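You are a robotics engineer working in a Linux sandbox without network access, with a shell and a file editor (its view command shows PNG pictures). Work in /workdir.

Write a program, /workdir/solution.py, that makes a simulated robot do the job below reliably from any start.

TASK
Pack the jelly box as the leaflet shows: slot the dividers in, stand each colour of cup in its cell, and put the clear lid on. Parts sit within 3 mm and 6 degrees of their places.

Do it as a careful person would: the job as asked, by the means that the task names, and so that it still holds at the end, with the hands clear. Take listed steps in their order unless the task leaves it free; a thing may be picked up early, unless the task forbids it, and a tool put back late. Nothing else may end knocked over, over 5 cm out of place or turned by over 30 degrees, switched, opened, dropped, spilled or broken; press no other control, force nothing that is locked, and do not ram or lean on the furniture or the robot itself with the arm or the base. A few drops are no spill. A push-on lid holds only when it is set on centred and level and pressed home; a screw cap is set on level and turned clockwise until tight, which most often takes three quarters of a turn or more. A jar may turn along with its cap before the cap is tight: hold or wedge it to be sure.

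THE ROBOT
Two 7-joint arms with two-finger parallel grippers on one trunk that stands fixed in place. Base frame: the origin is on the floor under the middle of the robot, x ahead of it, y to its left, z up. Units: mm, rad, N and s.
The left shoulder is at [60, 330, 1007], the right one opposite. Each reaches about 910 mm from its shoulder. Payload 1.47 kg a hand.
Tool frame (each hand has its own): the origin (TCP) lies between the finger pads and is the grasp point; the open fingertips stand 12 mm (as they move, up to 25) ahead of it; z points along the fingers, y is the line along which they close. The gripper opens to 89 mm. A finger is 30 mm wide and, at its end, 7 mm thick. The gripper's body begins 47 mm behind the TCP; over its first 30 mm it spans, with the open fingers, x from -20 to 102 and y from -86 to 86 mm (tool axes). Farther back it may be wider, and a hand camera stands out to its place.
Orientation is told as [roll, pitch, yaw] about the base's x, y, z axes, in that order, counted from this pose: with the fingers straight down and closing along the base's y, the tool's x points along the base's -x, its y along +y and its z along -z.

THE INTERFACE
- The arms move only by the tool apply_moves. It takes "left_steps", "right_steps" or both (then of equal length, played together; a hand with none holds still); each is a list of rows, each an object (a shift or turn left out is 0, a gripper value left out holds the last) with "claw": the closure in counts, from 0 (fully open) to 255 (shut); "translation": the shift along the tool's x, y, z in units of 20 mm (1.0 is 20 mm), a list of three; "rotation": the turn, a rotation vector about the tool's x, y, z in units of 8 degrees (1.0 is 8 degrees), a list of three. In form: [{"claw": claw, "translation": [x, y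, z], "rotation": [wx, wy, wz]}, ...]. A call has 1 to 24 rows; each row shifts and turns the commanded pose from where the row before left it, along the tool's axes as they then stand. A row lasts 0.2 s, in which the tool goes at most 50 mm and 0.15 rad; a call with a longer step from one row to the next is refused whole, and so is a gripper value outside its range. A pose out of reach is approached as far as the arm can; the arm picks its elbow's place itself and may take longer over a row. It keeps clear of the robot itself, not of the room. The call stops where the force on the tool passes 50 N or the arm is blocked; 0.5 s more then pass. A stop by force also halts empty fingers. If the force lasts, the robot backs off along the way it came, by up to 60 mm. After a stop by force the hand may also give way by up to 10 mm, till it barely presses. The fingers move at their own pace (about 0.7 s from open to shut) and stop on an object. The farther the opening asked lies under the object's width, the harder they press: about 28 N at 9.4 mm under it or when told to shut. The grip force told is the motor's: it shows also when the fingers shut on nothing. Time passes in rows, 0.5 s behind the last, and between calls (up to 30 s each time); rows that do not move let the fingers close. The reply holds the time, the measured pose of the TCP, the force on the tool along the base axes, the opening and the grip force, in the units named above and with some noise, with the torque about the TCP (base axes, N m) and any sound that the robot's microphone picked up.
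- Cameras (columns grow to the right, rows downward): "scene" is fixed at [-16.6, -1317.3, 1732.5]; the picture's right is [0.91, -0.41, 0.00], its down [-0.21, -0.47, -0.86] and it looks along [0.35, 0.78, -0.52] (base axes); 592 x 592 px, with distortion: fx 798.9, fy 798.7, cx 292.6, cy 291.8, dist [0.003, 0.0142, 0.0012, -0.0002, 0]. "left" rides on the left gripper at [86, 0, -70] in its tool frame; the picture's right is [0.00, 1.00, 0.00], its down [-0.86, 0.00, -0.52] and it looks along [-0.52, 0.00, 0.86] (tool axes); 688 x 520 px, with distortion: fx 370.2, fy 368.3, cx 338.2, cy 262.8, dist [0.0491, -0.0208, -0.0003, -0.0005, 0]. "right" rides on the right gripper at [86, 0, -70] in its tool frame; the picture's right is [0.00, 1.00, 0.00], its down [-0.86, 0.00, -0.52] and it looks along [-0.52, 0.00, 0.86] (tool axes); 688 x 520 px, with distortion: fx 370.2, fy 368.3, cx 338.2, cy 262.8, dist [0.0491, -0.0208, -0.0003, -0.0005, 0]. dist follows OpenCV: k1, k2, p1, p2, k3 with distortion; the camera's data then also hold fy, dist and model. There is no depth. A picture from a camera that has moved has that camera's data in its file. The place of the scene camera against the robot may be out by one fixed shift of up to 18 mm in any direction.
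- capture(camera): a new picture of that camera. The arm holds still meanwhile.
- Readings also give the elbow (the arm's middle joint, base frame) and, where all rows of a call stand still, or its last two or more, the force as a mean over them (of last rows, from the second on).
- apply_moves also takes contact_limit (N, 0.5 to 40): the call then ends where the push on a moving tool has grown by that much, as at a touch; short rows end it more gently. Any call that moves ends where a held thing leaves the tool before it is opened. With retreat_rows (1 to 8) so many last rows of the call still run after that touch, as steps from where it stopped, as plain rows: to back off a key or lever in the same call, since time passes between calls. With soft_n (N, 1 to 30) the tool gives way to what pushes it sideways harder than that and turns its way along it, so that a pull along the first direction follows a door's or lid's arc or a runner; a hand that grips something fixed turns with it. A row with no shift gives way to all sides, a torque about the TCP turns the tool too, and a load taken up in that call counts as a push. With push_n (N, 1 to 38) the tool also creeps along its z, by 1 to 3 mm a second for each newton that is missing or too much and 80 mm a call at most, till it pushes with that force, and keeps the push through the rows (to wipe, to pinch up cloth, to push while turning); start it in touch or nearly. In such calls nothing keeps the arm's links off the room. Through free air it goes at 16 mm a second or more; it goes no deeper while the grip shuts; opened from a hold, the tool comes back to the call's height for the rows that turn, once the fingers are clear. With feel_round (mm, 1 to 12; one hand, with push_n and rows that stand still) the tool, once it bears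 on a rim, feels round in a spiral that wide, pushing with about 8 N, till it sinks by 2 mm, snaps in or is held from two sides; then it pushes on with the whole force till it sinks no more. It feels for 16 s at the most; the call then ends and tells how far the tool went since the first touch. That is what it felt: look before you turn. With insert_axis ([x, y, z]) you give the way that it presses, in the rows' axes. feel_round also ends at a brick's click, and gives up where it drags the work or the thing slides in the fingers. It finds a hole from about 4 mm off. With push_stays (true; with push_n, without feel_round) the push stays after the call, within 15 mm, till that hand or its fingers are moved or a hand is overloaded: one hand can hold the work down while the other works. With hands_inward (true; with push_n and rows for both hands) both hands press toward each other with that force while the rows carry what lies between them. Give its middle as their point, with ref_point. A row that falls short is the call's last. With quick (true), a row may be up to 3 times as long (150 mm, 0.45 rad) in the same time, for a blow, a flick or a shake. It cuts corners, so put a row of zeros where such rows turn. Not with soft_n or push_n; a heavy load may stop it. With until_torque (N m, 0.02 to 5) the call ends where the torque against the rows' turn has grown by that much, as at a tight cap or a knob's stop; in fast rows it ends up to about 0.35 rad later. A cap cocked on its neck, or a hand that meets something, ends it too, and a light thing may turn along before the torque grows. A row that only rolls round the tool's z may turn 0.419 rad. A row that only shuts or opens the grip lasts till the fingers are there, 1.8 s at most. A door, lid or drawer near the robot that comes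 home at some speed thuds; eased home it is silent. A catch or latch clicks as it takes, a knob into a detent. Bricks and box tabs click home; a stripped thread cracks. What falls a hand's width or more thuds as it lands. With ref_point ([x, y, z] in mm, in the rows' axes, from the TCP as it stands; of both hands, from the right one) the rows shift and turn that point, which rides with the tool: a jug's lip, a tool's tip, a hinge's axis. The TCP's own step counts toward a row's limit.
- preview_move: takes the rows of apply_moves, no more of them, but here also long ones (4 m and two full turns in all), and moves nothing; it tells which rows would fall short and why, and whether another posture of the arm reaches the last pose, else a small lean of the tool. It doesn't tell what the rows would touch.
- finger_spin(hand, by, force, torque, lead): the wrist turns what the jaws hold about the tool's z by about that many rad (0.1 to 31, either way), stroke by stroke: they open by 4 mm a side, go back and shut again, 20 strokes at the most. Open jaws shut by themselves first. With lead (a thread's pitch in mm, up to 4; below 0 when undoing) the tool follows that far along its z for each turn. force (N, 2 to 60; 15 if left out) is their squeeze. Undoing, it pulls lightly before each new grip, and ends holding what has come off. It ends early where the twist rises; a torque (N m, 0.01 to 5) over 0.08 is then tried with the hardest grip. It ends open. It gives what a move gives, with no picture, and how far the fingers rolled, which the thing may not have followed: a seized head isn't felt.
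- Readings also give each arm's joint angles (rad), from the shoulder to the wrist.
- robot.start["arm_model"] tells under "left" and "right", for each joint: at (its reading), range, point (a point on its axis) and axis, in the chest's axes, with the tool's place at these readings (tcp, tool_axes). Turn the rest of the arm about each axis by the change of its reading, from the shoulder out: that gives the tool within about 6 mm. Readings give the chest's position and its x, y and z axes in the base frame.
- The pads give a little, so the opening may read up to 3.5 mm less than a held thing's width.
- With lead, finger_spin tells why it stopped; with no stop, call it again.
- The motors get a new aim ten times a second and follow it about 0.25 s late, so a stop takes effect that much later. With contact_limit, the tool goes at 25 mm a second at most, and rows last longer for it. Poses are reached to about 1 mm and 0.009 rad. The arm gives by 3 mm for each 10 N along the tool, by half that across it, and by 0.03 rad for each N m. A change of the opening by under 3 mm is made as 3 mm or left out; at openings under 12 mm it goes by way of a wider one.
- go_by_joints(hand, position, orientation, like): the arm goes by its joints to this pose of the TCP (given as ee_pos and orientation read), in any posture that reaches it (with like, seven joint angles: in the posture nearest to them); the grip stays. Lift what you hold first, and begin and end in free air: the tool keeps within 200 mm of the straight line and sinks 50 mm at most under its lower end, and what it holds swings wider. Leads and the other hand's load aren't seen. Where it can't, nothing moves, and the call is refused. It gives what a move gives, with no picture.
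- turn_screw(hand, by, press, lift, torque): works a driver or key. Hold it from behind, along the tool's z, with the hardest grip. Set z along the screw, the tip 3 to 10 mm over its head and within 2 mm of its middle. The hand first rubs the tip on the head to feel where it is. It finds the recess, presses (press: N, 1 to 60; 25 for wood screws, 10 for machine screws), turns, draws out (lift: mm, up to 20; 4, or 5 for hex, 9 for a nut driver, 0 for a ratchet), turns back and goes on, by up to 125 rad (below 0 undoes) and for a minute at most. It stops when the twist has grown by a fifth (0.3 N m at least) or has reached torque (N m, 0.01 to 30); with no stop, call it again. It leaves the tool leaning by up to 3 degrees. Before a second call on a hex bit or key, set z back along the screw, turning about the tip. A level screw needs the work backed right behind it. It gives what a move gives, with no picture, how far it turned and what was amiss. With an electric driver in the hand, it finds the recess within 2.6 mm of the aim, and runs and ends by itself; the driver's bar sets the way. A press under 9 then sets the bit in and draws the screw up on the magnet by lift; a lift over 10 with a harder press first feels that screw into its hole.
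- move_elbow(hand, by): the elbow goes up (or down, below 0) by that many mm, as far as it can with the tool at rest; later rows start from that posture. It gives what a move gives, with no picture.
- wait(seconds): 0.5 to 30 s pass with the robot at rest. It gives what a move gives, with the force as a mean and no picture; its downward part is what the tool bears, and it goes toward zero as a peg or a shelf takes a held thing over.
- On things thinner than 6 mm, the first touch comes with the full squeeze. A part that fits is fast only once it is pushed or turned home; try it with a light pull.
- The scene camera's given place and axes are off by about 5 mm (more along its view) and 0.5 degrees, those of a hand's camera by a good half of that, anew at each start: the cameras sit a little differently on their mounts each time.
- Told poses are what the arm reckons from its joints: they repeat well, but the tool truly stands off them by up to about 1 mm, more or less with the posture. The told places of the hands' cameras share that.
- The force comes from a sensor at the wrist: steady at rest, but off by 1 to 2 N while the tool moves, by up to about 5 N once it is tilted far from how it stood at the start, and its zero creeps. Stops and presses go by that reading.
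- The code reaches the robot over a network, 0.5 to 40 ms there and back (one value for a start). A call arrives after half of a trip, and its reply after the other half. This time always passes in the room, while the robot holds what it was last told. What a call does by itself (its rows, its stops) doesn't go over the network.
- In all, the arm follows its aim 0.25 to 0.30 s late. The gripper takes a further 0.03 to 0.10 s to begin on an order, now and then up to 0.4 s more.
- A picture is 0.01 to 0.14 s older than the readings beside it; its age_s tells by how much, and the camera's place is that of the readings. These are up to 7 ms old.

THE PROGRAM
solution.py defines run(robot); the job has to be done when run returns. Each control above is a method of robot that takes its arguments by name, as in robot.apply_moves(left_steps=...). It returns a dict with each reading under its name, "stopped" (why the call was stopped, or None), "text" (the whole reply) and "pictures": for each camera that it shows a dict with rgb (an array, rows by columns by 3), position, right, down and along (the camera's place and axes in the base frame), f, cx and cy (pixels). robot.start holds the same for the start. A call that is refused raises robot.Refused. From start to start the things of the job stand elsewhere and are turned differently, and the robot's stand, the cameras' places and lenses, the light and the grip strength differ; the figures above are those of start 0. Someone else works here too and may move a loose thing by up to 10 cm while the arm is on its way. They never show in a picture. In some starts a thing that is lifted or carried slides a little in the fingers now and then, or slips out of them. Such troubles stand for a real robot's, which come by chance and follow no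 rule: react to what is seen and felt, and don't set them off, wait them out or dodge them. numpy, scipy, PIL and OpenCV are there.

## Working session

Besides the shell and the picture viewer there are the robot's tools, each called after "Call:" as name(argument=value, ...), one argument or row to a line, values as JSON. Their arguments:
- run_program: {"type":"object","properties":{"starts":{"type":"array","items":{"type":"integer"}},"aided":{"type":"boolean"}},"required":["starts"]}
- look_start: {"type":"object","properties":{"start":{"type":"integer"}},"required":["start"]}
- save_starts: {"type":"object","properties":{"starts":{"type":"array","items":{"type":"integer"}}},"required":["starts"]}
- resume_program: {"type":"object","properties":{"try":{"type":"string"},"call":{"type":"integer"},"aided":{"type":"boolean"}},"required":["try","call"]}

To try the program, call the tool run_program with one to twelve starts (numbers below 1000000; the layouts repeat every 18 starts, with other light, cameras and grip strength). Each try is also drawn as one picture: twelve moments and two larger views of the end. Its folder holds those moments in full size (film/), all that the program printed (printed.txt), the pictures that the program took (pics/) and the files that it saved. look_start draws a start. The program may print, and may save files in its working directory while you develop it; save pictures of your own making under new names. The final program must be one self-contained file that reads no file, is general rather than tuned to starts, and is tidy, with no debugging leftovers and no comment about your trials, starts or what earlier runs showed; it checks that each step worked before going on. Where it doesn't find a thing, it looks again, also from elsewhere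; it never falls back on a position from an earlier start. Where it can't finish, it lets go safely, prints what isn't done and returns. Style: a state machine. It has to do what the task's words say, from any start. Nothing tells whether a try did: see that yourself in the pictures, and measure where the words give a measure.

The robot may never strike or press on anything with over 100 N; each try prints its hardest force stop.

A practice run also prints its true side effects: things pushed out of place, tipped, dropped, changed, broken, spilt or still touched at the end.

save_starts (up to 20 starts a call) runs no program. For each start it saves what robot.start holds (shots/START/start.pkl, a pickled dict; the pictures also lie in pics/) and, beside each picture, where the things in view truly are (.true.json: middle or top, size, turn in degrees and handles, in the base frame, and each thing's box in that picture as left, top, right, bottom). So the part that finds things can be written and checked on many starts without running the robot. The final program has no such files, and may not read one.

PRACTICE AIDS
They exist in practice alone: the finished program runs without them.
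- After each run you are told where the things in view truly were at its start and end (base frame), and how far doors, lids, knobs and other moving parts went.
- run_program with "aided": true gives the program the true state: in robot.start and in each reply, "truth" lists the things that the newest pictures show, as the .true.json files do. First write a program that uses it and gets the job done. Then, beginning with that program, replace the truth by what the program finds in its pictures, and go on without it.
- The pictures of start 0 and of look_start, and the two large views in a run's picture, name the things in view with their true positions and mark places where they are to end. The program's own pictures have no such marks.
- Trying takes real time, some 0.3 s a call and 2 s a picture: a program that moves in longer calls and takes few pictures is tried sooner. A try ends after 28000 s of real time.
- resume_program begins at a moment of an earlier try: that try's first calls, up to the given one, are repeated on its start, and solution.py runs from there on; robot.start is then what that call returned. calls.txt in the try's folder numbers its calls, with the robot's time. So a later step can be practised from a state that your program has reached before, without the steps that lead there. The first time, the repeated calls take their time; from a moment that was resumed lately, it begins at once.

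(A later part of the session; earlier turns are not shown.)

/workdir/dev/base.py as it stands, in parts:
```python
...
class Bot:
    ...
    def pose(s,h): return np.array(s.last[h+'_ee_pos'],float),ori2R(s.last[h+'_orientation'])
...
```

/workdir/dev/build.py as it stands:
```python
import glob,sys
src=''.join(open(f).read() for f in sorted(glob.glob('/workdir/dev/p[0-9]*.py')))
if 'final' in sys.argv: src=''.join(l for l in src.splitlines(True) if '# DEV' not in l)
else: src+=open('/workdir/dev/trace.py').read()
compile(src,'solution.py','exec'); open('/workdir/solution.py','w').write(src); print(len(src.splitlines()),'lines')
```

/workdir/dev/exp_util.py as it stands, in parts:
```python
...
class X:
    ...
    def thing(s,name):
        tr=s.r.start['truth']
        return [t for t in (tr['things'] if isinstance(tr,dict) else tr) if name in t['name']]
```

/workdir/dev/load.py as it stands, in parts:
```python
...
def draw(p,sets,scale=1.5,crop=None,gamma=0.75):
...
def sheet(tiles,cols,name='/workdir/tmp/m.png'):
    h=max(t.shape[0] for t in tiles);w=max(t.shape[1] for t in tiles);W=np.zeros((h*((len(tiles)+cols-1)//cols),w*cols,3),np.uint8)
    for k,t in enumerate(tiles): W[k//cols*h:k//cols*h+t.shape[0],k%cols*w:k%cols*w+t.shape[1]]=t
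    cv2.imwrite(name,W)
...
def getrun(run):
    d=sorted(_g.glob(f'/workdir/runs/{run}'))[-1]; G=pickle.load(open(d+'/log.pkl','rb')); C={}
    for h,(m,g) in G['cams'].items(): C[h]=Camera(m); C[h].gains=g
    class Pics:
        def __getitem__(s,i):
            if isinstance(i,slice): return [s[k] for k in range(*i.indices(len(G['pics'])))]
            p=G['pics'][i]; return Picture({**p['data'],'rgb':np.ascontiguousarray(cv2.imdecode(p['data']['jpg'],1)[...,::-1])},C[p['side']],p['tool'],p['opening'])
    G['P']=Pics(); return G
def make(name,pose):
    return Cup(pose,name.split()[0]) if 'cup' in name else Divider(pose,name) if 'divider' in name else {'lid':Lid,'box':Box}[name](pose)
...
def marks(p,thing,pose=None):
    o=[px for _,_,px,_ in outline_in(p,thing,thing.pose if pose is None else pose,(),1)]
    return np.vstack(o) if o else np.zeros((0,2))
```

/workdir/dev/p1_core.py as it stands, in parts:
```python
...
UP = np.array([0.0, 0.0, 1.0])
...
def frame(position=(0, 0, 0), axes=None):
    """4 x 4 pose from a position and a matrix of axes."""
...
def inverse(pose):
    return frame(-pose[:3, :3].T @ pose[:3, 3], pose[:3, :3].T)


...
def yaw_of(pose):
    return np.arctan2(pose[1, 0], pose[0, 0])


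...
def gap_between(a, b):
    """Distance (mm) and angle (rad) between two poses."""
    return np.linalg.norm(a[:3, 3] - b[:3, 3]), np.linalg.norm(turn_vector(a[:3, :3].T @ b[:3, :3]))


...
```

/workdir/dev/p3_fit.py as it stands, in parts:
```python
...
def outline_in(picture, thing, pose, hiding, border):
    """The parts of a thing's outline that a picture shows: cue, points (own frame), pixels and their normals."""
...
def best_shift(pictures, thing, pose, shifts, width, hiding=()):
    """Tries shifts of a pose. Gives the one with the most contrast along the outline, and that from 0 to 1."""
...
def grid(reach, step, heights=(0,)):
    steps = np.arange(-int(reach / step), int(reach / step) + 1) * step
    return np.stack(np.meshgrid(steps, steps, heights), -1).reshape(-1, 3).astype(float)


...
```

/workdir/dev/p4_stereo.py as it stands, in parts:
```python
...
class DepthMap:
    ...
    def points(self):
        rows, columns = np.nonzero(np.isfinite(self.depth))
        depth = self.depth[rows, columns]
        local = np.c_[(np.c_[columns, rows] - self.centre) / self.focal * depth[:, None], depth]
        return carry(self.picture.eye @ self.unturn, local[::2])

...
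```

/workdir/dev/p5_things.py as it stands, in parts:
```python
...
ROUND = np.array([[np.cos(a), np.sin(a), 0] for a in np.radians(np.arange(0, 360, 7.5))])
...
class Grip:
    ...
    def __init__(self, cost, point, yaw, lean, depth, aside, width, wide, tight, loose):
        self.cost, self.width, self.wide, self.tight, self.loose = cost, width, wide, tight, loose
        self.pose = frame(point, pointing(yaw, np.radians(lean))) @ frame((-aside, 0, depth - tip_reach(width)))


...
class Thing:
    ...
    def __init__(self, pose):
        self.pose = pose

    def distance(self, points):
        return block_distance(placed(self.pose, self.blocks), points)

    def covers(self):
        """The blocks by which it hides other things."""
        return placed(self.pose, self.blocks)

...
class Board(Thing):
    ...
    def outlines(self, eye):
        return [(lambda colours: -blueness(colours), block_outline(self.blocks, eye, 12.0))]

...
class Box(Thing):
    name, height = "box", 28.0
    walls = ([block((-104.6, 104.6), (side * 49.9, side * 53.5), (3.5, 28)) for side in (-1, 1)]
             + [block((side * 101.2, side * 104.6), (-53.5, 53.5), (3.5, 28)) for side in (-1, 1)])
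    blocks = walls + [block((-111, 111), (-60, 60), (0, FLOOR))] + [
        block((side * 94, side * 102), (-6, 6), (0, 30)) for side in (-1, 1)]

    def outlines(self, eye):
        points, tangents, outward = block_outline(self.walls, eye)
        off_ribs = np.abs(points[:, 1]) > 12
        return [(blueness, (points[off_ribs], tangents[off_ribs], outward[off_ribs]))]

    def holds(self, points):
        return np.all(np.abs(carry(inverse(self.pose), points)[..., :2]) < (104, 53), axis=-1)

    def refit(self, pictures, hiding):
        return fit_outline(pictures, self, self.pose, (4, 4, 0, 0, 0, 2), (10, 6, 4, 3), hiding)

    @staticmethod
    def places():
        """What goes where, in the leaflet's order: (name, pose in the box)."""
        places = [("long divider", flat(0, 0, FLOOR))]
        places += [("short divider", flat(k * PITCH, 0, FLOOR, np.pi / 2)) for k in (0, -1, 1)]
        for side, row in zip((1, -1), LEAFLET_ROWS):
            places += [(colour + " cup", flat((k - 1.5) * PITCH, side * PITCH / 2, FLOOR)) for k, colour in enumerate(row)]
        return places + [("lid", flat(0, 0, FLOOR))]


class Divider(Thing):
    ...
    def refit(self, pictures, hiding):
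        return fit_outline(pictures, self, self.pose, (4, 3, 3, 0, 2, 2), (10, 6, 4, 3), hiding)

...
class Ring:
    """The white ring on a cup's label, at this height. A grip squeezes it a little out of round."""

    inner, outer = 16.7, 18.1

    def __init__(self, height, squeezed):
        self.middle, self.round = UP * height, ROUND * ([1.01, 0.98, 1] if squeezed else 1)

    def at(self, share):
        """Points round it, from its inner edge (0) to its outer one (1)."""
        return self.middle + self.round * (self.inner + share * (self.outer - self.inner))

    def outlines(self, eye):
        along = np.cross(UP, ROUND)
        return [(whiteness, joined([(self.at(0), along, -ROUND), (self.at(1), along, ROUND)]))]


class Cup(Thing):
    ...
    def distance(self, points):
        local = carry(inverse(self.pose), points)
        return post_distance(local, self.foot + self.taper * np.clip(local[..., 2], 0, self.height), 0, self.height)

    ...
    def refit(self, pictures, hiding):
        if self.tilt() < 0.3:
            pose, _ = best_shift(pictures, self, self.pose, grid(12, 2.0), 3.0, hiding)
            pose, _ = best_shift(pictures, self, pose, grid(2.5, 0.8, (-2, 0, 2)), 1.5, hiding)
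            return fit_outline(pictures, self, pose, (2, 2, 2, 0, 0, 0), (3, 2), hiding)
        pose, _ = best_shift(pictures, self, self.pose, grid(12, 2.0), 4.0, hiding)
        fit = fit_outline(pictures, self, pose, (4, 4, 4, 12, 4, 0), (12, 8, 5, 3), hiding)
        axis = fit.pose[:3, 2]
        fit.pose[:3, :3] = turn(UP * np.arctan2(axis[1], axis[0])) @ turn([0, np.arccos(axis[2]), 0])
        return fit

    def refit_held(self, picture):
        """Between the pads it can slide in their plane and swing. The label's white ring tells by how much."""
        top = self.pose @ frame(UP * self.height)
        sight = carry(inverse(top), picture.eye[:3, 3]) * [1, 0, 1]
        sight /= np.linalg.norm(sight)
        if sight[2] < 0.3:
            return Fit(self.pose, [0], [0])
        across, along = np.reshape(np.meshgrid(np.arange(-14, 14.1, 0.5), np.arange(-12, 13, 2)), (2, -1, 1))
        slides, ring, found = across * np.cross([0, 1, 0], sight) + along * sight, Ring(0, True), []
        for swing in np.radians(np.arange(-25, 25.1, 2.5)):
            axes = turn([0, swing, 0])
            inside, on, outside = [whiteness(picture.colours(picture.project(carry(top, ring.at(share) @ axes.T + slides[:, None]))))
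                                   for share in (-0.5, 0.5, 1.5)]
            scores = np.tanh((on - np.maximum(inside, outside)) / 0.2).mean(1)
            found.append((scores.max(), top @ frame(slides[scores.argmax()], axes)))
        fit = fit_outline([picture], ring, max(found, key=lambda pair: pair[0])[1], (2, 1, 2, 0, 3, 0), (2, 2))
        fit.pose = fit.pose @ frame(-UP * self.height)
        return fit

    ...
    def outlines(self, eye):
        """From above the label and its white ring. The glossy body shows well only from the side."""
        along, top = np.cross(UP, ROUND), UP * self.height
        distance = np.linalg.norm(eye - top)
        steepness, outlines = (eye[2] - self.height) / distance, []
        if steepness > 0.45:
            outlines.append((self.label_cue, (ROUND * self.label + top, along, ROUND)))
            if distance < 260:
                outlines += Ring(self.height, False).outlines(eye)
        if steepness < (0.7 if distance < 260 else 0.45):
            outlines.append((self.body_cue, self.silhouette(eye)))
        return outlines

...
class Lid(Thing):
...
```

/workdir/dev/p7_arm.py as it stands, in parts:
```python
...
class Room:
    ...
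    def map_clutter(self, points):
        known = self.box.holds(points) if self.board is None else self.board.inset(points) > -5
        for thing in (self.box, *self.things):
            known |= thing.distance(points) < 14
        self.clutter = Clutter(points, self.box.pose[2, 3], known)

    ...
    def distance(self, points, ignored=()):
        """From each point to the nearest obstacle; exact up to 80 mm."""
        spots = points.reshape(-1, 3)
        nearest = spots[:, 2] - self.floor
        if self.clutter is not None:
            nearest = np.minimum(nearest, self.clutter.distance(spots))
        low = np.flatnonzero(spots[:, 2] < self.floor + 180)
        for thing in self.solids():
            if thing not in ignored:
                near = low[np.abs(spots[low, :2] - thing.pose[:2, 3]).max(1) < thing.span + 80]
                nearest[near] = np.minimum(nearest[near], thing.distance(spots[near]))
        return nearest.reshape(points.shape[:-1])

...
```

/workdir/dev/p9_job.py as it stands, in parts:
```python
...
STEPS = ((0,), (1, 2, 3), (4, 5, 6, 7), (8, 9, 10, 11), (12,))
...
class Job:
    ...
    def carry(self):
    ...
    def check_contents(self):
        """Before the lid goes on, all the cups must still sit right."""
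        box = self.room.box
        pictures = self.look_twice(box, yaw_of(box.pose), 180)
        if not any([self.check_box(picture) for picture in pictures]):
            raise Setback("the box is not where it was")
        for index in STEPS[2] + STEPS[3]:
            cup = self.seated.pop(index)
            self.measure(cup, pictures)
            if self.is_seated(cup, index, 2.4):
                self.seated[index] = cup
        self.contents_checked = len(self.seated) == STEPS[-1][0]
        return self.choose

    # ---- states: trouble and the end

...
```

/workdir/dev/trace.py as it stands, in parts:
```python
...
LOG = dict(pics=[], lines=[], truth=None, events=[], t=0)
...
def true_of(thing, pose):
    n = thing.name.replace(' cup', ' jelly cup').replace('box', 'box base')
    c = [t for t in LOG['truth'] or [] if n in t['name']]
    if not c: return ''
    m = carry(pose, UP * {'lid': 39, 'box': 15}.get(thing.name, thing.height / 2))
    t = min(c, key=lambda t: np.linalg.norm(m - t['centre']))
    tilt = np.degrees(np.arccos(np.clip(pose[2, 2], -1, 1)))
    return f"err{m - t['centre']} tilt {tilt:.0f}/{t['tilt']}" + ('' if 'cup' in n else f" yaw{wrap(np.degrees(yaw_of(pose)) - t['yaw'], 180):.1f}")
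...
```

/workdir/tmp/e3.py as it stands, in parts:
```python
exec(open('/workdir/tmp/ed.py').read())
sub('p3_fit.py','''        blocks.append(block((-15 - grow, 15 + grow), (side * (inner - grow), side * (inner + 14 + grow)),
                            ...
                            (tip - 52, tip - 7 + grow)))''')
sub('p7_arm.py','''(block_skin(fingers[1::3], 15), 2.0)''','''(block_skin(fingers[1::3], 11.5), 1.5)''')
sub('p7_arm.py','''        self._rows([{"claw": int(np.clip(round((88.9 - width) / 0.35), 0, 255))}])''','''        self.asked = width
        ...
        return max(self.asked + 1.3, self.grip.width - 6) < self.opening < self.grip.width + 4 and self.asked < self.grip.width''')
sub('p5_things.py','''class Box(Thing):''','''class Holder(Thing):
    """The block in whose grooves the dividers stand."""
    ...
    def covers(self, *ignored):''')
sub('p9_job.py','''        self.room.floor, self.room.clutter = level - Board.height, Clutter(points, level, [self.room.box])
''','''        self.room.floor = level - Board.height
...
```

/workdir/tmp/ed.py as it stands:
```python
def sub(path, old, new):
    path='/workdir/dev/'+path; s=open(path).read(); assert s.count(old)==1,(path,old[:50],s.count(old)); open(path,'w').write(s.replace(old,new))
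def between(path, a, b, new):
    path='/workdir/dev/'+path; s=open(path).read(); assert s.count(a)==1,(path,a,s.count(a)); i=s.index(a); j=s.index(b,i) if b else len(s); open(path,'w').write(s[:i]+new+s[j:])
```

```bash
cd /workdir && cat > tmp/e4.py <<'E'
exec(open('/workdir/tmp/ed.py').read())
sub('p7_arm.py','''            known |= thing.distance(points) < 14
''','''            near = thing.near(points, 14)
            known[near] |= thing.distance(points[near]) < 14
''')
sub('p7_arm.py','''                near = low[np.abs(spots[low, :2] - thing.pose[:2, 3]).max(1) < thing.span + 80]''','''                near = low[thing.near(spots[low], 80)]''')
sub('p5_things.py','''    def covers(self):
        """The blocks by which it hides other things."""''','''    def near(self, points, within):
        """A quick test that no point within that distance fails."""
        return np.abs(points[:, :2] - self.pose[:2, 3]).max(1) < self.span + within

    def covers(self):
        """The blocks by which it hides other things."""''')
E
python3 tmp/e4.py && python3 dev/build.py && cat > dev/brief.py <<'E'
"""One line per carry from a run's log."""
import sys,glob,re
for d in sorted(sum((glob.glob(f'/workdir/runs/{a}*') for a in sys.argv[1:]),[])):
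    try: L=open(d+'/log.txt').read().split('\n')
    except FileNotFoundError: continue
    print('#',d.split('/')[-1],L[-1][:60]); row=''
    def flush():
        global row
        if row: print(row)
        row=''
    for l in L:
        w=l.split()
        if len(w)<2: continue
        nums=lambda s:[float(x) for x in re.findall(r'-?\d+\.?\d*',s)]
        if w[1]=='grip':
            flush(); m=re.match(r'(\d+) grip (.*) (right|left) cost (\d+) (\d+) \[(.*)\] (\S+) (\S+)(.*)',l); row=f"{m[1]} {m[2][:3]}{m[2].split()[-1][0]} {m[3][0]} c{m[4]}/{m[5]}"+(f" miss{nums(m[6])}" if max(map(abs,nums(m[6])))>1.5 else '')+f" o{float(m[7]):.0f}"
        elif w[1]=='held':
            m=re.search(r'\[(\d+)\] \[(\d+)\] moved \[(.*?)\] \[(.*?)\] ?(err\[(.*?)\])?',l); a,b=nums(m[3]),nums(m[4])
            if int(m[1])<=0.3*max(int(m[2]),20): row+=' held?'
            elif max(map(abs,a))>1.8 or max(map(abs,b))>2.5: row+=f" slid{a}{max(b,key=abs)}"
            if m[6] and max(map(abs,nums(m[6])))>2.2: row+=f" HERR{nums(m[6])}"
        elif w[1]=='down': row+=f" d{float(w[2]):.0f}"
        elif w[1]=='seat' and state=='verify': v=nums(l[l.index('['):]); row+=f" seat{v[:3]}"+(f"{v[3:]}" if max(v[3:])>1.5 else '')
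        elif w[1]=='DIP': row+=f" DIP({w[-2]},{w[-1]})"
        elif w[1]=='fit':
            m=re.search(r'err\[(.*?)\]',l)
            if m and max(map(abs,nums(m[1])))>2.5: row+=f" ERR({state[:3]} {w[2][:3]} {re.search(r' p[0-9]+',l)[0]} {nums(m[1])})"
        elif w[1]=='==':
            state=w[2]
            if state in('search_box','check_contents','give_up'): row+=' '+state.upper()
        elif w[1]=='SETBACK' or 'Traceback' in l: flush(); print('  !!',state,l[:150])
        elif w[1]=='world':
            bad=[(n,nums(e)) for n,e in re.findall(r'(\w+)\[(.*?)\]',l) if max(map(abs,nums(e)))>5]; flush(); print(w[0],'world',l.count('['),bad)
    flush()
E
python3 dev/brief.py 008_start2 | head -12
```

```text
1830 lines
# 008_start2 2500 == give_up p418 cpu221
155 world 13 [('pur', [3.0, 1.0, -8.1])]
207 lond l c0/17 o2 slid[2.9, -0.0, 0.2]0.5 d-3 seat[0.9, 0.6, -1.1]
257 shod l c10/18 o2 d-2 seat[-0.8, -0.5, -0.6]
308 shod l c10/34 o2 slid[3.0, -0.0, -0.0]0.0 d-2 seat[-0.9, -0.3, -1.8]
430 world 13 [('pur', [3.0, 1.0, -8.1])]
482 shod l c10/29 o2 d0 seat[-0.2, 0.0, -0.4]
530 purc l c0/11 o36 slid[7.7, 0.0, -4.9]-4.9 HERR[-7.5, -1.1, -5.8] HERR[-4.8, -0.8, -4.9] d-5 seat[6.4, 0.2, -1.8]
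578 purc l c0/9 o36 slid[8.3, 0.2, -6.7]-5.3 HERR[0.4, -7.9, -5.4] slid[-2.8, -0.2, 2.4]1.8 HERR[0.8, -5.1, -3.8] d-4 seat[-1.2, 6.1, -1.6]
619 purc l c0/9 o36 slid[7.8, 0.0, -4.8]-4.6 HERR[1.3, -7.5, -5.0] slid[-2.9, -0.1, 2.5]1.8 HERR[0.2, -4.3, -3.4] d-4 seat[-0.0, 5.9, -2.0]
661 purc l c0/9 o36 slid[6.5, -0.0, -3.7]-4.6 HERR[1.0, -6.7, -4.4] slid[-1.9, -0.0, 1.5]1.3 HERR[1.1, -4.7, -3.4] d-4 seat[-0.8, 6.4, -2.0]
705 purc l c0/9 o36 slid[-0.8, -0.1, 2.0]-5.4 slid[6.1, -0.0, -5.6]1.5 HERR[0.8, -5.3, -4.6] d-4 seat[-0.1, 6.9, -2.0]
```

Call:
run_program(
  starts=[0,2],
  aided=true,
)

```text
start 0: the program ran to its end; ended at 1064 s after 922 calls; force stops 0; side effects: none; picture: runs/010_start0/film.png
truly, at the start (base frame, mm): blue gift box base middle [628.0, 16.0, 784.0], turned -90.0 degrees; long divider middle [501.0, -238.0, 789.0], turned -90.0 degrees; short divider middle [537.0, -178.0, 789.0], turned -90.0 degrees; short divider middle [536.0, -298.0, 789.0], turned -90.0 degrees; short divider middle [573.0, -238.0, 789.0], turned -90.0 degrees; red jelly cup middle [507.0, 169.0, 792.0], turned 91.0 degrees; orange jelly cup middle [533.0, 72.0, 792.0], turned -79.0 degrees; green jelly cup middle [689.0, 328.0, 792.0], turned -157.0 degrees; purple jelly cup middle [475.0, 99.0, 792.0], turned 167.0 degrees; red jelly cup middle [480.0, 286.0, 792.0], turned 165.0 degrees; orange jelly cup middle [689.0, 257.0, 792.0], turned -146.0 degrees; green jelly cup middle [505.0, 11.0, 792.0], turned 88.0 degrees; purple jelly cup middle [495.0, -72.0, 792.0], turned 140.0 degrees; clear lid middle [680.0, -239.0, 808.0], turned -90.0 degrees; divider holder middle [537.0, -238.0, 777.0], turned -90.0 degrees; brown work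 board middle [608.0, 17.0, 764.0], turned -90.0 degrees
truly, at the end (base frame, mm): blue gift box base middle [630.0, 18.0, 784.0], turned -90.0 degrees; long divider middle [630.0, 18.0, 788.0], turned -90.0 degrees; short divider middle [630.0, -33.0, 788.0], turned 1.0 degrees; short divider middle [630.0, 18.0, 788.0], turned 0.0 degrees; short divider middle [630.0, 68.0, 788.0], turned 0.0 degrees; red jelly cup middle [604.0, 93.0, 796.0], turned 47.0 degrees; orange jelly cup middle [605.0, 42.0, 796.0], turned -77.0 degrees; green jelly cup middle [655.0, 43.0, 796.0], turned 9.0 degrees; purple jelly cup middle [605.0, -58.0, 796.0], turned 168.0 degrees; red jelly cup middle [657.0, -57.0, 796.0], turned -180.0 degrees; orange jelly cup middle [654.0, -8.0, 796.0], turned 125.0 degrees; green jelly cup middle [605.0, -7.0, 796.0], turned -2.0 degrees; purple jelly cup middle [655.0, 94.0, 796.0], turned -174.0 degrees; clear lid middle [630.0, 18.0, 812.0], turned -89.0 degrees
setback: the short divider has slipped out of the fingers
setback: the fingers missed the orange cup
The box is packed and the lid is on.

start 2: the program ran to its end; ended at 1214 s after 994 calls; force stops 0; side effects: none; picture: runs/010_start2/film.png
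truly, at the start (base frame, mm): blue gift box base middle [608.0, 123.0, 784.0], turned 3.0 degrees; long divider middle [499.0, -95.0, 789.0], turned -90.0 degrees; short divider middle [535.0, -35.0, 789.0], turned -90.0 degrees; short divider middle [535.0, -155.0, 789.0], turned -90.0 degrees; short divider middle [571.0, -95.0, 789.0], turned -90.0 degrees; red jelly cup middle [419.0, 474.0, 777.0], turned 59.0 degrees; orange jelly cup middle [426.0, 195.0, 777.0], turned 60.0 degrees; green jelly cup middle [471.0, 303.0, 792.0], turned 96.0 degrees; purple jelly cup middle [679.0, 477.0, 792.0], turned 21.0 degrees; red jelly cup middle [727.0, 360.0, 792.0], turned 29.0 degrees; orange jelly cup middle [672.0, 553.0, 783.0], turned 23.0 degrees; green jelly cup middle [524.0, 493.0, 792.0], turned 86.0 degrees; purple jelly cup middle [461.0, 376.0, 792.0], turned 103.0 degrees; clear lid middle [678.0, -95.0, 808.0], turned -90.0 degrees; divider holder middle [535.0, -95.0, 777.0], turned -90.0 degrees; brown work board middle [605.0, 160.0, 764.0], turned -90.0 degrees
truly, at the end (base frame, mm): blue gift box base middle [610.0, 124.0, 784.0], turned 3.0 degrees; long divider middle [610.0, 124.0, 788.0], turned 3.0 degrees; short divider middle [560.0, 121.0, 788.0], turned -83.0 degrees; short divider middle [660.0, 126.0, 788.0], turned -87.0 degrees; short divider middle [610.0, 124.0, 788.0], turned -87.0 degrees; red jelly cup middle [536.0, 94.0, 796.0], turned -91.0 degrees; orange jelly cup middle [586.0, 98.0, 796.0], turned 59.0 degrees; green jelly cup middle [583.0, 147.0, 796.0], turned 40.0 degrees; purple jelly cup middle [534.0, 146.0, 796.0], turned 54.0 degrees; red jelly cup middle [684.0, 154.0, 796.0], turned 2.0 degrees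; orange jelly cup middle [634.0, 150.0, 796.0], turned -16.0 degrees; green jelly cup middle [636.0, 99.0, 796.0], turned 88.0 degrees; purple jelly cup middle [687.0, 104.0, 796.0], turned 166.0 degrees; clear lid middle [610.0, 124.0, 812.0], turned 3.0 degrees
setback: the orange cup has slipped out of the fingers
setback: the purple cup has slipped out of the fingers
The box is packed and the lid is on.
```

```bash
cd /workdir && python3 dev/brief.py 010
```

```text
# 010_start0 1061 == finish p187 cpu82
154 world 13 []
189 lond r c0/14 o2 held? HERR[1.3, -2.5, -1.1] d-1 seat[-0.4, -0.4, 0.5]
243 shod r c0/10 o2 d-0 seat[-0.5, 0.8, -1.0]
292 shod r c0/13 o2 d-2 seat[0.6, 0.9, 0.4]
343 shod r c0/10 o2 DIP(3.50,0.10) DIP(0.00,22.70)
  !! grasp 345 SETBACK the short divider has slipped out of the fingers
414 world 13 []
451 shod r c0/10 o2 slid[0.6, 0.0, -1.2]3.0 d1 seat[0.2, 0.2, -0.8]
503 purc r c0/12 o36 d-0 seat[-0.5, 0.3, -0.6]
549 grec r c0/13 o36 d-0 seat[-0.1, -0.8, -0.4]
594 orac r c0/13 o29
  !! grasp 597 SETBACK the fingers missed the orange cup
688 world 13 []
718 orac l c0/12 o36 d0 seat[-1.1, -0.7, 0.2]
762 redc l c0/13 o36 d-0 seat[-0.1, -0.7, -1.0]
808 redc l c12/25 o36 d-1 seat[-0.3, -1.3, -0.3]
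854 orac l c0/18 o36 slid[2.4, 0.1, -1.1]0.3 d-0 seat[0.9, 0.9, -0.1]
902 grec l c0/16 o36 d-0 seat[-0.0, -0.2, -0.6]
952 purc l c0/15 o36 d-0 seat[0.4, -0.2, -0.2] CHECK_CONTENTS
1013 lidl r c0/6 o40 SEARCH_BOX d-2 seat[0.7, -0.8, -1.1]
# 010_start2 1208 == finish p195 cpu134
152 world 13 [('pur', [3.0, 4.0, -8.1])]
192 lond r c0/12 o2 slid[2.3, -0.0, -1.2]-2.5 HERR[-1.0, -0.2, 4.0] HERR[-0.9, -0.1, 3.9] d3 seat[-0.2, 0.0, -0.2]
248 shod l c0/11 o2 slid[-0.1, 0.0, -1.8]4.0 d0 seat[1.4, -0.4, -2.2]
299 shod l c0/13 o2 d-1 seat[0.5, -0.7, -2.1]
351 shod l c0/10 o2 d-1 seat[1.1, -0.5, -2.0]
402 purc l c0/11 o36 d-1 seat[0.0, 0.3, -1.9]
448 grec l c0/12 o36 d-1 seat[-0.8, -0.9, -1.6]
494 orac l c0/11 o36 DIP(31.60,0.10)
  !! carry 499 SETBACK the orange cup has slipped out of the fingers
575 world 13 [('pur', [3.0, 4.0, -8.1])]
618 orac l c0/11 o37 held? HERR[2.1, 1.3, 6.3] held? HERR[-17.8, 11.1, -2.3] d-0 seat[4.4, -5.9, -1.9]
663 orac l c0/14 o36 d-0 seat[0.9, -0.4, -2.4]
716 redc l c0/15 o36 d-0 seat[0.3, 0.6, -1.2]
766 redc l c45/74 o36 slid[2.0, -0.4, -0.2]-2.2 d-0 seat[-0.8, -0.2, -1.2]
815 grec l c0/10 o36 d-0 seat[0.5, -0.2, -1.7] ERR(ins pur  p141 [-1.4, 0.4, -5.1])
865 purc l c0/15 o36 DIP(32.40,0.00)
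  !! grasp 868 SETBACK the purple cup has slipped out of the fingers
962 world 13 []
1004 purc l c0/16 o36 d-0 seat[-0.4, 1.1, -1.6]
1067 orac l c45/59 o36 slid[1.9, -0.4, 1.2]-1.5 d-0
1109 orac l c0/16 o36 d-1 seat[-0.0, 0.5, -1.7] CHECK_CONTENTS
1178 lidl r c10/19 o40 d-0 seat[-0.2, -0.3, -0.7]
```

View /workdir/runs/010_start2/film.png

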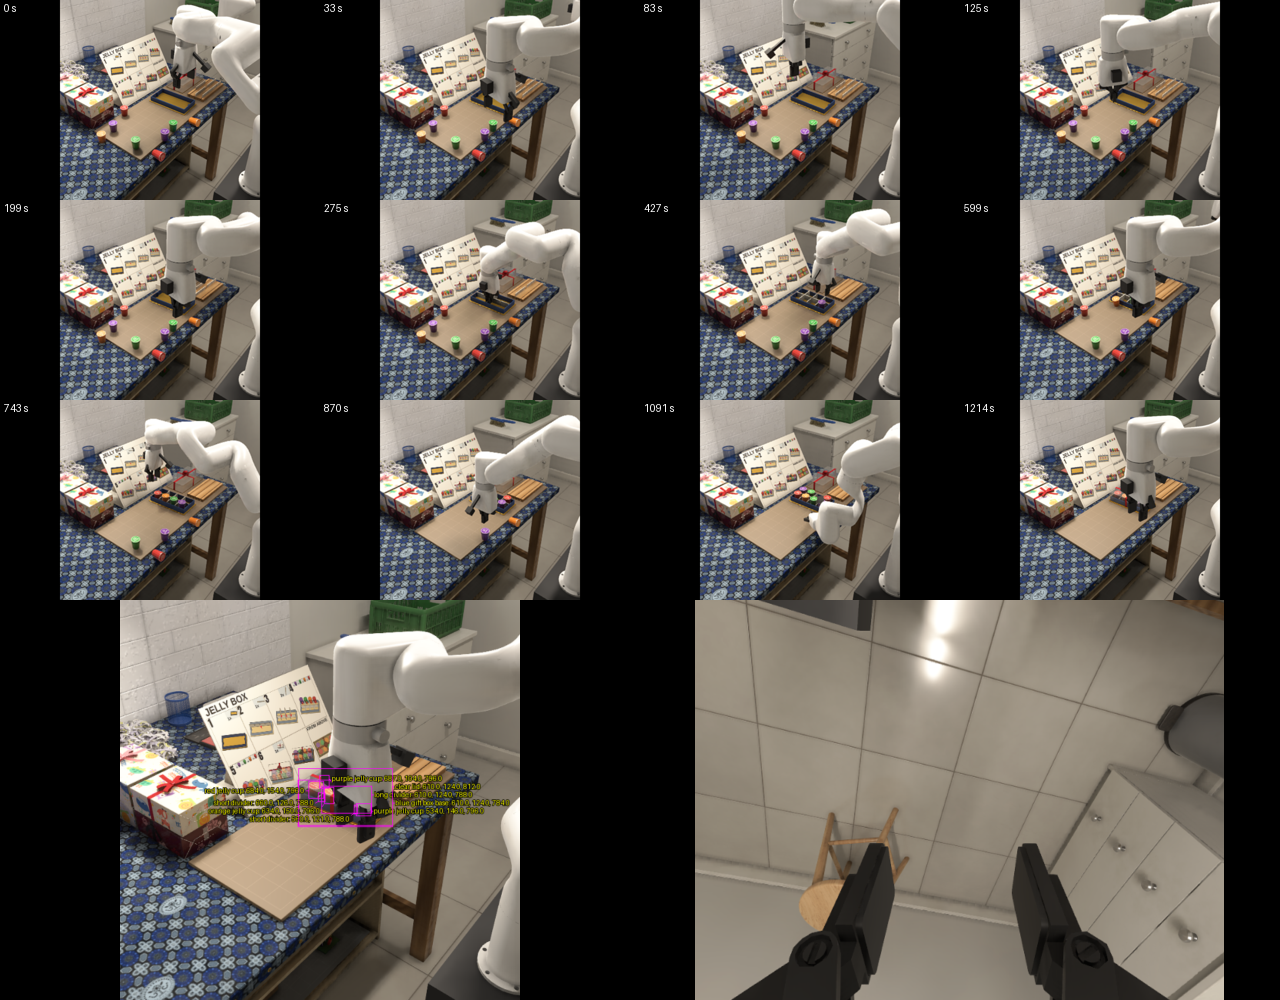

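```bash
cd /workdir && grep -E "^(58[0-9]|59[0-9]|101[0-9]|102[0-9]|103[0-9]) " runs/010_start0/log.txt | cut -c1-190; echo; grep -E "^(49[0-9]|575|6[0-3][0-9]) " runs/010_start2/log.txt | cut -c1-290; python3 - <<'E'
exec(open('/workdir/dev/load.py').read())
G=getrun('010_start2')
for e in G['events']:
    if e['kind']=='world': print(e['board'][:3,3],np.degrees(yaw_of(e['board'])))
for r in G['reads']:
    if 492<r[0]<501 or 863<r[0]<870: print(r[0],r[2],r[3],r[4],r[5],r[7][:3,3],r[8][:3])
E
```

```text
580 fit box p104 [123] [144] moved [ 0.4 -0.3  0. ] [0.  0.  0.1] err[1.4 0.3 0.2] tilt 0/0 yaw-0.4
580 fit box p104 [144] [182] moved [0.4 0.3 0. ] [ 0.   0.  -0.2] err[1.1 0.7 0.2] tilt 0/0 yaw-0.6
580 fit green cup p104 [142 139] [144 144] moved [ 0.7 -0.8 -0.4] [0. 0. 0.] err[ 0.4 -0.4 -0.2] tilt 0/0
580 seat green cup [-0.1 -0.8 -0.4] [0. 0.]
580 == choose p105 cpu53
580 == inspect p105 cpu53
586 fit orange cup p106 [144 144] [144 144] moved [ 0.6  0.9 -0.8] [0. 0. 0.] err[ 0.6 -0.1 -0.6] tilt 0/0
586 == grasp p107 cpu53
588 fit orange cup p107 [144 144 132] [144 144 144] moved [-0.  -0.2  0.2] [0. 0. 0.] err[ 0.6 -0.2 -0.3] tilt 0/0
594 grip orange cup right cost 0 13 [-0.7 -0.8 -0.7] 28.70 0.00 
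597 SETBACK the fingers missed the orange cup
597 == recover p108 cpu54
597 == survey p108 cpu54
1013 grip lid right cost 0 6 [-0.  -0.2  0.6] 40.00 24.90 
1016 == carry p179 cpu80
1020 held lid p179 [86] [142] moved [-0.6  0.3  0.9] [-0.2  0.4  0.1] err[ 0.8 -0.9 -0.4] tilt 1/0 yaw-0.2
1020 fit box p179 [65] [92] moved [-0. -1. -0.] [ 0.   0.  -0.3] err[1.1 0.2 0.2] tilt 0/0 yaw-0.6
1020 == align p180 cpu80
1022 held lid p180 [80] [142] moved [ 0.3  0.1 -0.3] [-0.1 -0.1 -0.1] err[ 0.7 -0.4 -0.6] tilt 0/0 yaw-0.8
1022 fit box p180 [26] [79] moved [ 0.  -0.2 -0. ] [0.  0.  0.1] err[1.3 0.2 0.2] tilt 0/0 yaw-0.5
1022 == search_box p181 cpu80
1029 == carry p183 cpu81
1035 held lid p183 [81] [142] moved [-0.3 -0.1  0.2] [0.2 0.1 0.1] err[ 0.2  0.1 -0.8] tilt 0/0 yaw-0.5
1035 fit box p183 [61] [97] moved [0.  1.5 0. ] [ 0.   0.  -0.1] err[1.2 0.6 0.2] tilt 0/0 yaw-0.7
1035 == align p184 cpu81
1037 held lid p184 [80] [142] moved [ 0.3  0.1 -0.2] [-0.2 -0.1 -0.1] err[-0.1 -0.6 -0.2] tilt 0/0 yaw-0.6
1037 fit box p184 [40] [80] moved [ 0.   0.1 -0. ] [0. 0. 0.] err[1.1 0.6 0.2] tilt 0/0 yaw-0.6
1037 == set_down p185 cpu82
1039 leg 37 [-0.2  0.8]

494 grip orange cup left cost 0 11 [-0.8 -0.7 -0.9] 36.30 9.80 
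498 == carry p83 cpu51
499 DIP orange cup 31.60 0.10
499 SETBACK the orange cup has slipped out of the fingers
499 == recover p83 cpu52
575 == recognise p105 cpu53
575 [('red', 0, 0.99), ('gre', 0, 0.99), ('pur', 0, 0.79), ('ora', 0, 0.76)]
575 [('ora', 84, 0.78), ('ora', 0, 0.39), ('ora', 0, 0.3)]
575 [('red', 84, 0.94), ('red', 84, 0.56), ('red', 0, 0.49), ('red', 0, 0.41), ('red', 0, 0.38), ('red', 0, 0.34)]
575 world lon[0.2 0.  0.7] sho[ 0.8  1.5 -1.3] sho[ 0.6  1.1 -1.2] sho[ 1.3  0.7 -1.1] pur[ 0.5 -0.2 -1. ] gre[ 0.2  0.  -0.7] lid[ 0.6 -0.4 -0.5] red[1.  2.  0.9] gre[0.  1.  0.9] pur[ 3.   4.  -8.1] ora[ 2.   4.  -1.1] ora[-1. -1. -0.] red[ 3.  2. -0.]
575 == choose p105 cpu71
575 == inspect p105 cpu74
610 fit orange cup p106 [109  89] [144 144] moved [-1.4 -1.8  0. ] [0. 0. 0.] err[ 0.6  2.2 -1.1] tilt 0/10
610 == grasp p107 cpu75
612 fit orange cup p107 [110  90  95] [144 144 144] moved [ 0.   0.  -0.1] [0. 0. 0.] err[ 0.6  2.2 -1.2] tilt 0/10
618 grip orange cup left cost 0 11 [-0.2  0.8 -0.4] 36.70 10.70 
621 == carry p108 cpu75
624 held orange cup p108 [25] [86] moved [-2.9 -0.1  7.7] [ 0.  -2.3 -0. ] err[2.1 1.3 6.3] tilt 2/10
624 fit box p108 [120] [182] moved [ 0.  -0.6  0. ] [ 0.   0.  -0.1] err[ 0.5 -0.6  0.9] tilt 0/0 yaw-0.2
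624 == align p109 cpu75
626 held orange cup p109 [23] [85] moved [19.4  0.2 -0.8] [  0.  -19.9   0. ] err[-17.8  11.1  -2.3] tilt 20/10
626 fit box p109 [123] [179] moved [0.1 0.  0. ] [ 0.  0. -0.] err[ 0.5 -0.6  0.9] tilt 0/0 yaw-0.2
626 == set_down p110 cpu75
630 leg 20 [0.3 0.7]
632 leg 5 [ 0.4 -0.3]
637 down -0.00 [ 0.5 -0.2] [  0.3   0.2   2.6 -40.   10.    0. ]
637 == let_go p110 cpu75
[606.2 160.  760.9] 89.89283005848789
[606.3 160.1 760.9] 89.83840961730496
[606.2 160.4 760.9] 89.86549538541375
493.6 grasp 47 47.6 0.0 [672.5 551.7 817. ] [-0.1 -0.1  0.2]
494.5 grasp 32 36.3 9.8 [672.6 551.6 817.2] [-0.5  0.1 -0.1]
496.2 grasp 32 36.3 9.1 [672.5 552.1 837.1] [-0.2  0.5 -0.2]
497.6 grasp 32 36.3 9.3 [672.8 552.4 882.6] [-0.3 -0.1 -0.8]
499.4 carry 32 31.6 0.1 [641.  166.  895.9] [-0.7 -1.3  0.2]
500.2 recover 32 31.6 0.0 [642.1 166.8 895.4] [-0.4  0.1  0.2]
864.1 grasp 47 47.6 0.0 [462.  376.  827.1] [ 0.2  0.2 -0.1]
865.0 grasp 32 35.9 8.8 [461.9 375.9 827.1] [-0.1  0.   0.3]
866.8 grasp 32 35.9 8.7 [461.4 375.9 846.7] [ 0.   0.3 -0.4]
868.3 grasp 32 32.4 0.0 [462.1 376.5 892.2] [-0.1  0.5 -0.2]
869.1 recover 32 32.4 0.1 [462.2 376.4 892. ] [-0.5 -0.1 -0.1]
```

```bash
cd /workdir && cat > tmp/l1.py <<'E'
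exec(open('/workdir/dev/load.py').read())
tiles=[]
for run in ('010_start0','010_start2'):
    G=getrun(run); ev=[(k,e) for k,e in enumerate(G['events']) if e['kind']=='held' and e['name']=='lid'][:2]
    for k,e in ev:
        p=G['P'][e['n']-1]; b=G['events'][k+1]; box=Box(b['after']); hid=sum([make(n,q).covers() for n,q in b['things']],[])
        o=[px for _,_,px,_ in outline_in(p,box,box.pose,hid,1)]
        tiles.append(draw(p,[(np.vstack(o),(0,255,255)),(marks(p,Lid(e['after'])),(0,255,0))],1.3))
sheet(tiles,2)
E
python3 tmp/l1.py
```

```text
(no output)
```

View /workdir/tmp/m.png

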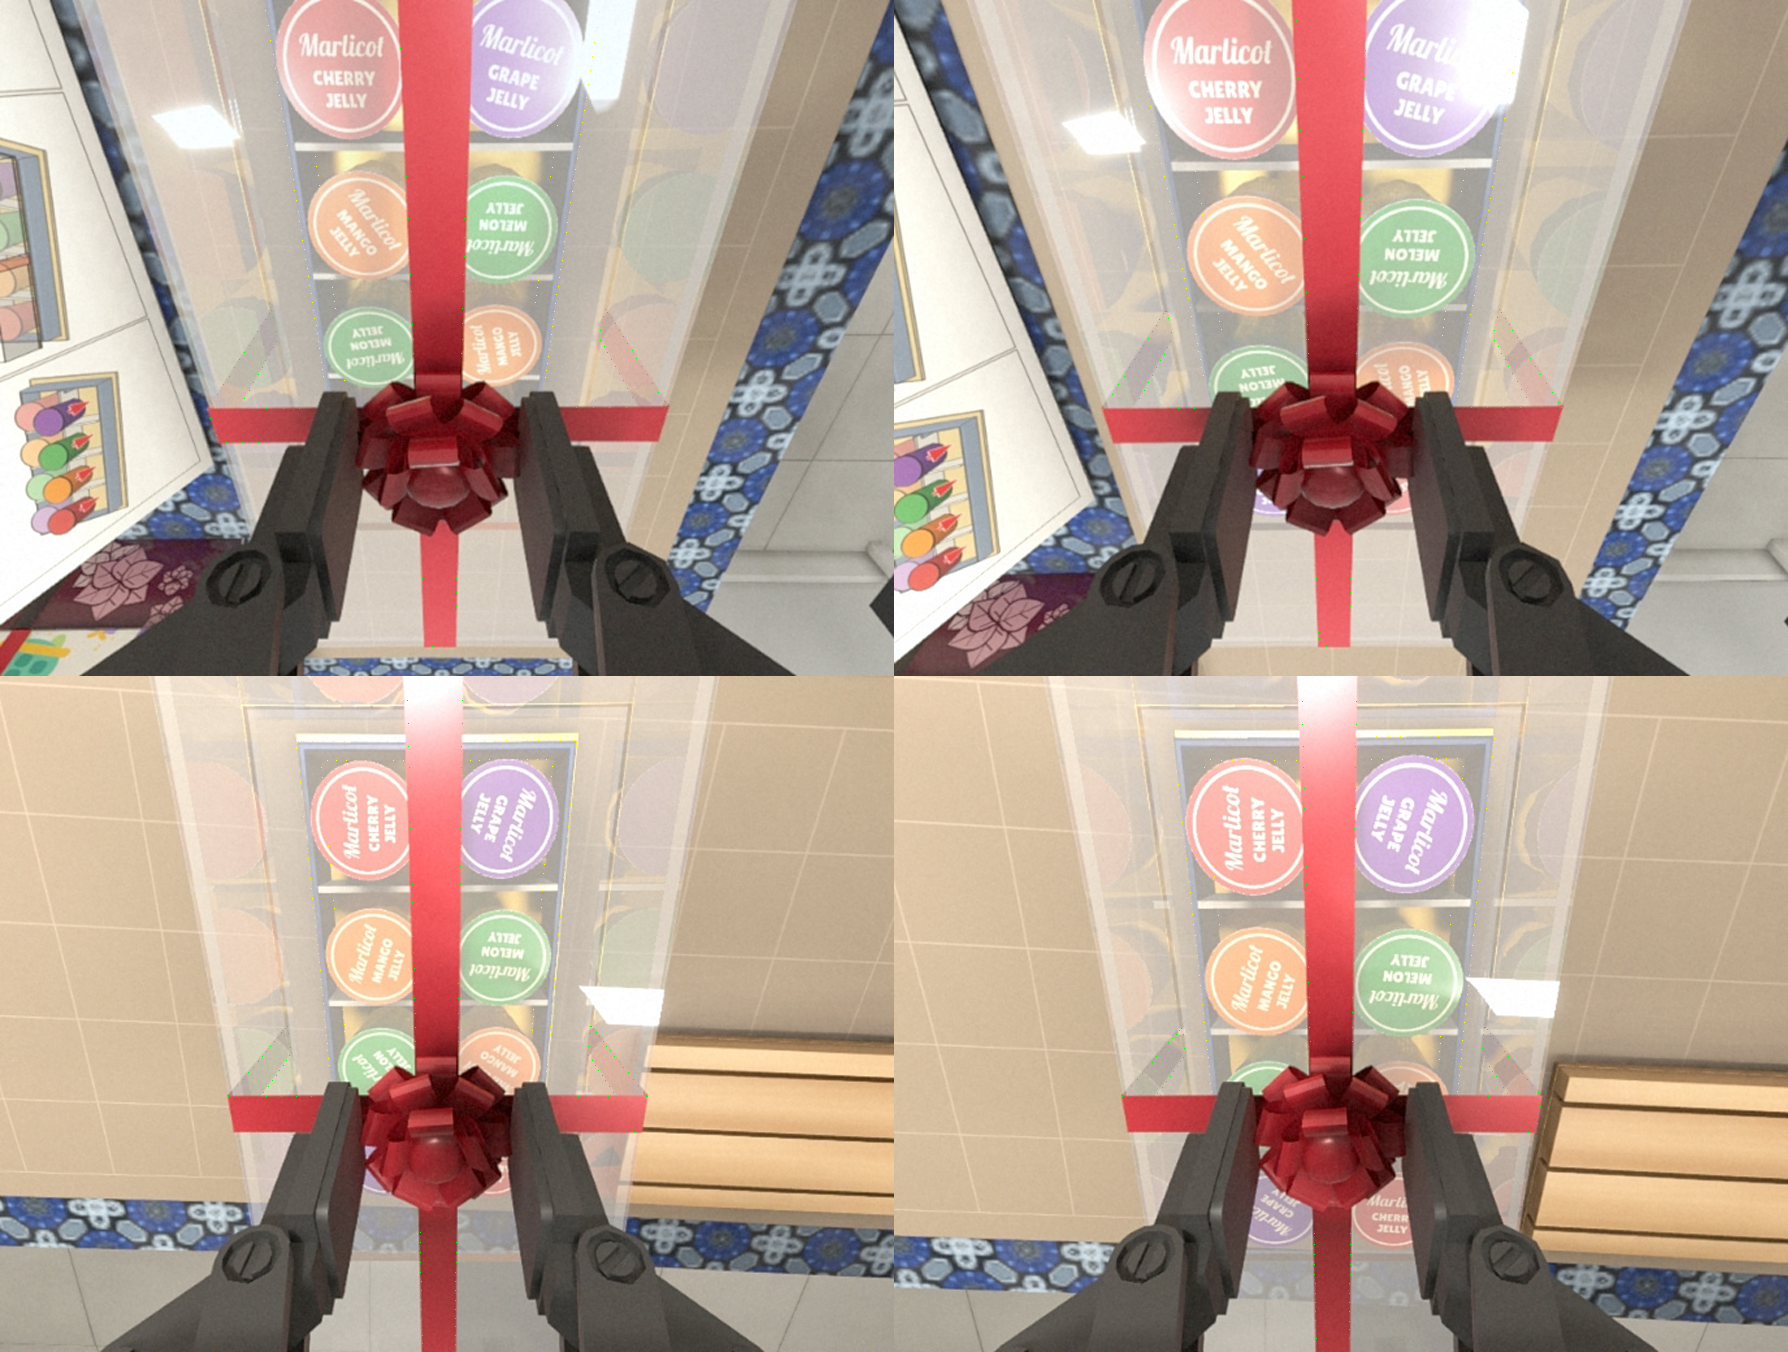

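```bash
cd /workdir && cat > tmp/e5.py <<'E'
exec(open('/workdir/tmp/ed.py').read())
sub('p5_things.py','''    """The white ring on a cup's label, at this height. A grip squeezes it a little out of round."""''','''    """The white ring on a cup's label. A grip squeezes it a little out of round."""''')
sub('p5_things.py','''    def __init__(self, height, squeezed):
        self.middle, self.round = UP * height, ROUND''','''    def __init__(self, middle, squeezed=False):
        self.middle, self.round = middle, ROUND''')
sub('p5_things.py','Ring(self.height, False).outlines(eye)','Ring(top).outlines(eye)')
sub('p5_things.py','Ring(0, True), []','Ring(np.zeros(3), True), []')
sub('p5_things.py','''        return [(blueness, (points[off_ribs], tangents[off_ribs], outward[off_ribs]))]
''','''        walls = [(blueness, (points[off_ribs], tangents[off_ribs], outward[off_ribs]))]
        return walls + [outline for ring in self.rings for outline in ring.outlines(eye)]
''')
sub('p5_things.py','''    name, height = "box", 28.0
''','''    """rings: those of the cups in it, which show through the lid better than the walls do."""

    name, height, rings = "box", 28.0, ()
''')
sub('p5_things.py','''            pose, _ = best_shift(pictures, self, self.pose, grid(12, 2.0), 3.0, hiding)
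''','''            pose, _ = best_shift(pictures, self, self.pose, grid(12, 2.0, (-8, -4, 0, 4, 8)), 3.0, hiding)
''')
sub('p9_job.py','''        self.contents_checked = len(self.seated) == STEPS[-1][0]
''','''        self.contents_checked = len(self.seated) == STEPS[-1][0]
        box.rings = [Ring(carry(inverse(box.pose) @ cup.pose, UP * cup.height))
                     for cup in self.seated.values() if isinstance(cup, Cup) and self.contents_checked]
''')
E
python3 tmp/e5.py && cat > tmp/l2.py <<'E'
exec(open('/workdir/dev/load.py').read())
for run in ('010_start0','010_start2'):
    G=getrun(run); ev=[(k,e) for k,e in enumerate(G['events']) if e['kind']=='held' and e['name']=='lid']
    for k,e in ev:
        p=G['P'][e['n']-1]; b=G['events'][k+1]; box=Box(b['before']); hid=sum([make(n,q).covers() for n,q in b['things']],[]); LOG['truth']=G['pics'][e['n']-1]['truth']
        box.rings=[Ring(carry(inverse(box.pose)@q,UP*46)) for n,q in b['things'] if 'cup' in n]
        for d in ((0,0,0),(2,-2,0),(15,10,0),(50,0,0)):
            box.pose=b['before']@frame(d); f=box.refit([p],hid); print(run,d,f.hits,f.seen,round(f.share,2),true_of(box,f.pose))
    # cup refits
    bad=0
    for e in G['events']:
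        if e['kind']=='fit' and 'cup' in e['name']:
            c=make(e['name'],e['before']); i=e['n']-1; LOG['truth']=G['pics'][i]['truth']
            if G['pics'][i]['state']=='check_contents': continue
            f=c.refit(G['P'][e['n']-e['k']:e['n']],sum([make(n,q).covers() for n,q in e['things']],[]))
            if gap_between(f.pose,e['after'])[0]>0.7: print(i,true_of(c,e['after']),'->',true_of(c,f.pose))
E
python3 tmp/l2.py && python3 dev/build.py
```

```text
010_start0 (0, 0, 0) [426] [500] 0.85 err[0.9 0.3 0.2] tilt 0/0 yaw-0.4
010_start0 (2, -2, 0) [425] [500] 0.85 err[0.9 0.3 0.2] tilt 0/0 yaw-0.4
010_start0 (15, 10, 0) [51] [477] 0.11 err[-7.9 16.3  0.2] tilt 0/0 yaw-0.1
010_start0 (50, 0, 0) [220] [394] 0.56 err[ 2.  51.7  0.2] tilt 0/0 yaw-0.6
010_start0 (0, 0, 0) [362] [455] 0.8 err[0.8 0.7 0.2] tilt 0/0 yaw-0.5
010_start0 (2, -2, 0) [363] [455] 0.8 err[0.8 0.7 0.2] tilt 0/0 yaw-0.5
010_start0 (15, 10, 0) [39] [405] 0.1 err[-8.1 16.4  0.2] tilt 0/0 yaw-1.3
010_start0 (50, 0, 0) [148] [336] 0.44 err[ 1.8 52.2  0.2] tilt 0/0 yaw-0.5
010_start0 (0, 0, 0) [418] [512] 0.82 err[0.9 0.7 0.2] tilt 0/0 yaw-0.5
010_start0 (2, -2, 0) [419] [512] 0.82 err[0.9 0.7 0.2] tilt 0/0 yaw-0.5
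010_start0 (15, 10, 0) [76] [469] 0.16 err[-6.7 16.8  0.2] tilt 0/0 yaw-0.5
010_start0 (50, 0, 0) [221] [388] 0.57 err[ 2.  52.1  0.2] tilt 0/0 yaw-0.6
010_start0 (0, 0, 0) [358] [458] 0.78 err[0.8 0.4 0.2] tilt 0/0 yaw-0.5
010_start0 (2, -2, 0) [358] [458] 0.78 err[0.8 0.4 0.2] tilt 0/0 yaw-0.5
010_start0 (15, 10, 0) [39] [405] 0.1 err[-7.6 17.1  0.2] tilt 0/0 yaw-0.4
010_start0 (50, 0, 0) [159] [333] 0.48 err[ 1.9 51.8  0.2] tilt 0/0 yaw-0.6
010_start2 (0, 0, 0) [479] [551] 0.87 err[-1.1 -0.5  0.9] tilt 0/0 yaw-0.3
010_start2 (2, -2, 0) [478] [551] 0.87 err[-1.1 -0.5  0.9] tilt 0/0 yaw-0.3
010_start2 (15, 10, 0) [108] [595] 0.18 err[15.4  7.5  0.9] tilt 0/0 yaw-0.3
010_start2 (50, 0, 0) [318] [595] 0.53 err[49.5  2.7  0.9] tilt 0/0 yaw-0.2
010_start2 (0, 0, 0) [448] [517] 0.87 err[-1.1 -0.2  0.9] tilt 0/0 yaw-0.2
010_start2 (2, -2, 0) [448] [517] 0.87 err[-1.1 -0.2  0.9] tilt 0/0 yaw-0.2
010_start2 (15, 10, 0) [71] [514] 0.14 err[14.8  9.3  0.9] tilt 0/0 yaw-0.1
010_start2 (50, 0, 0) [268] [472] 0.57 err[49.9  3.4  0.9] tilt 0/0 yaw0.8
106 err[ 0.6  2.2 -1.1] tilt 0/10 -> err[ 0.6  2.8 -2.5] tilt 0/10
141 err[-1.4  0.4 -5.1] tilt 0/0 -> err[ 0.6  0.  -0.3] tilt 0/0
1835 lines
```

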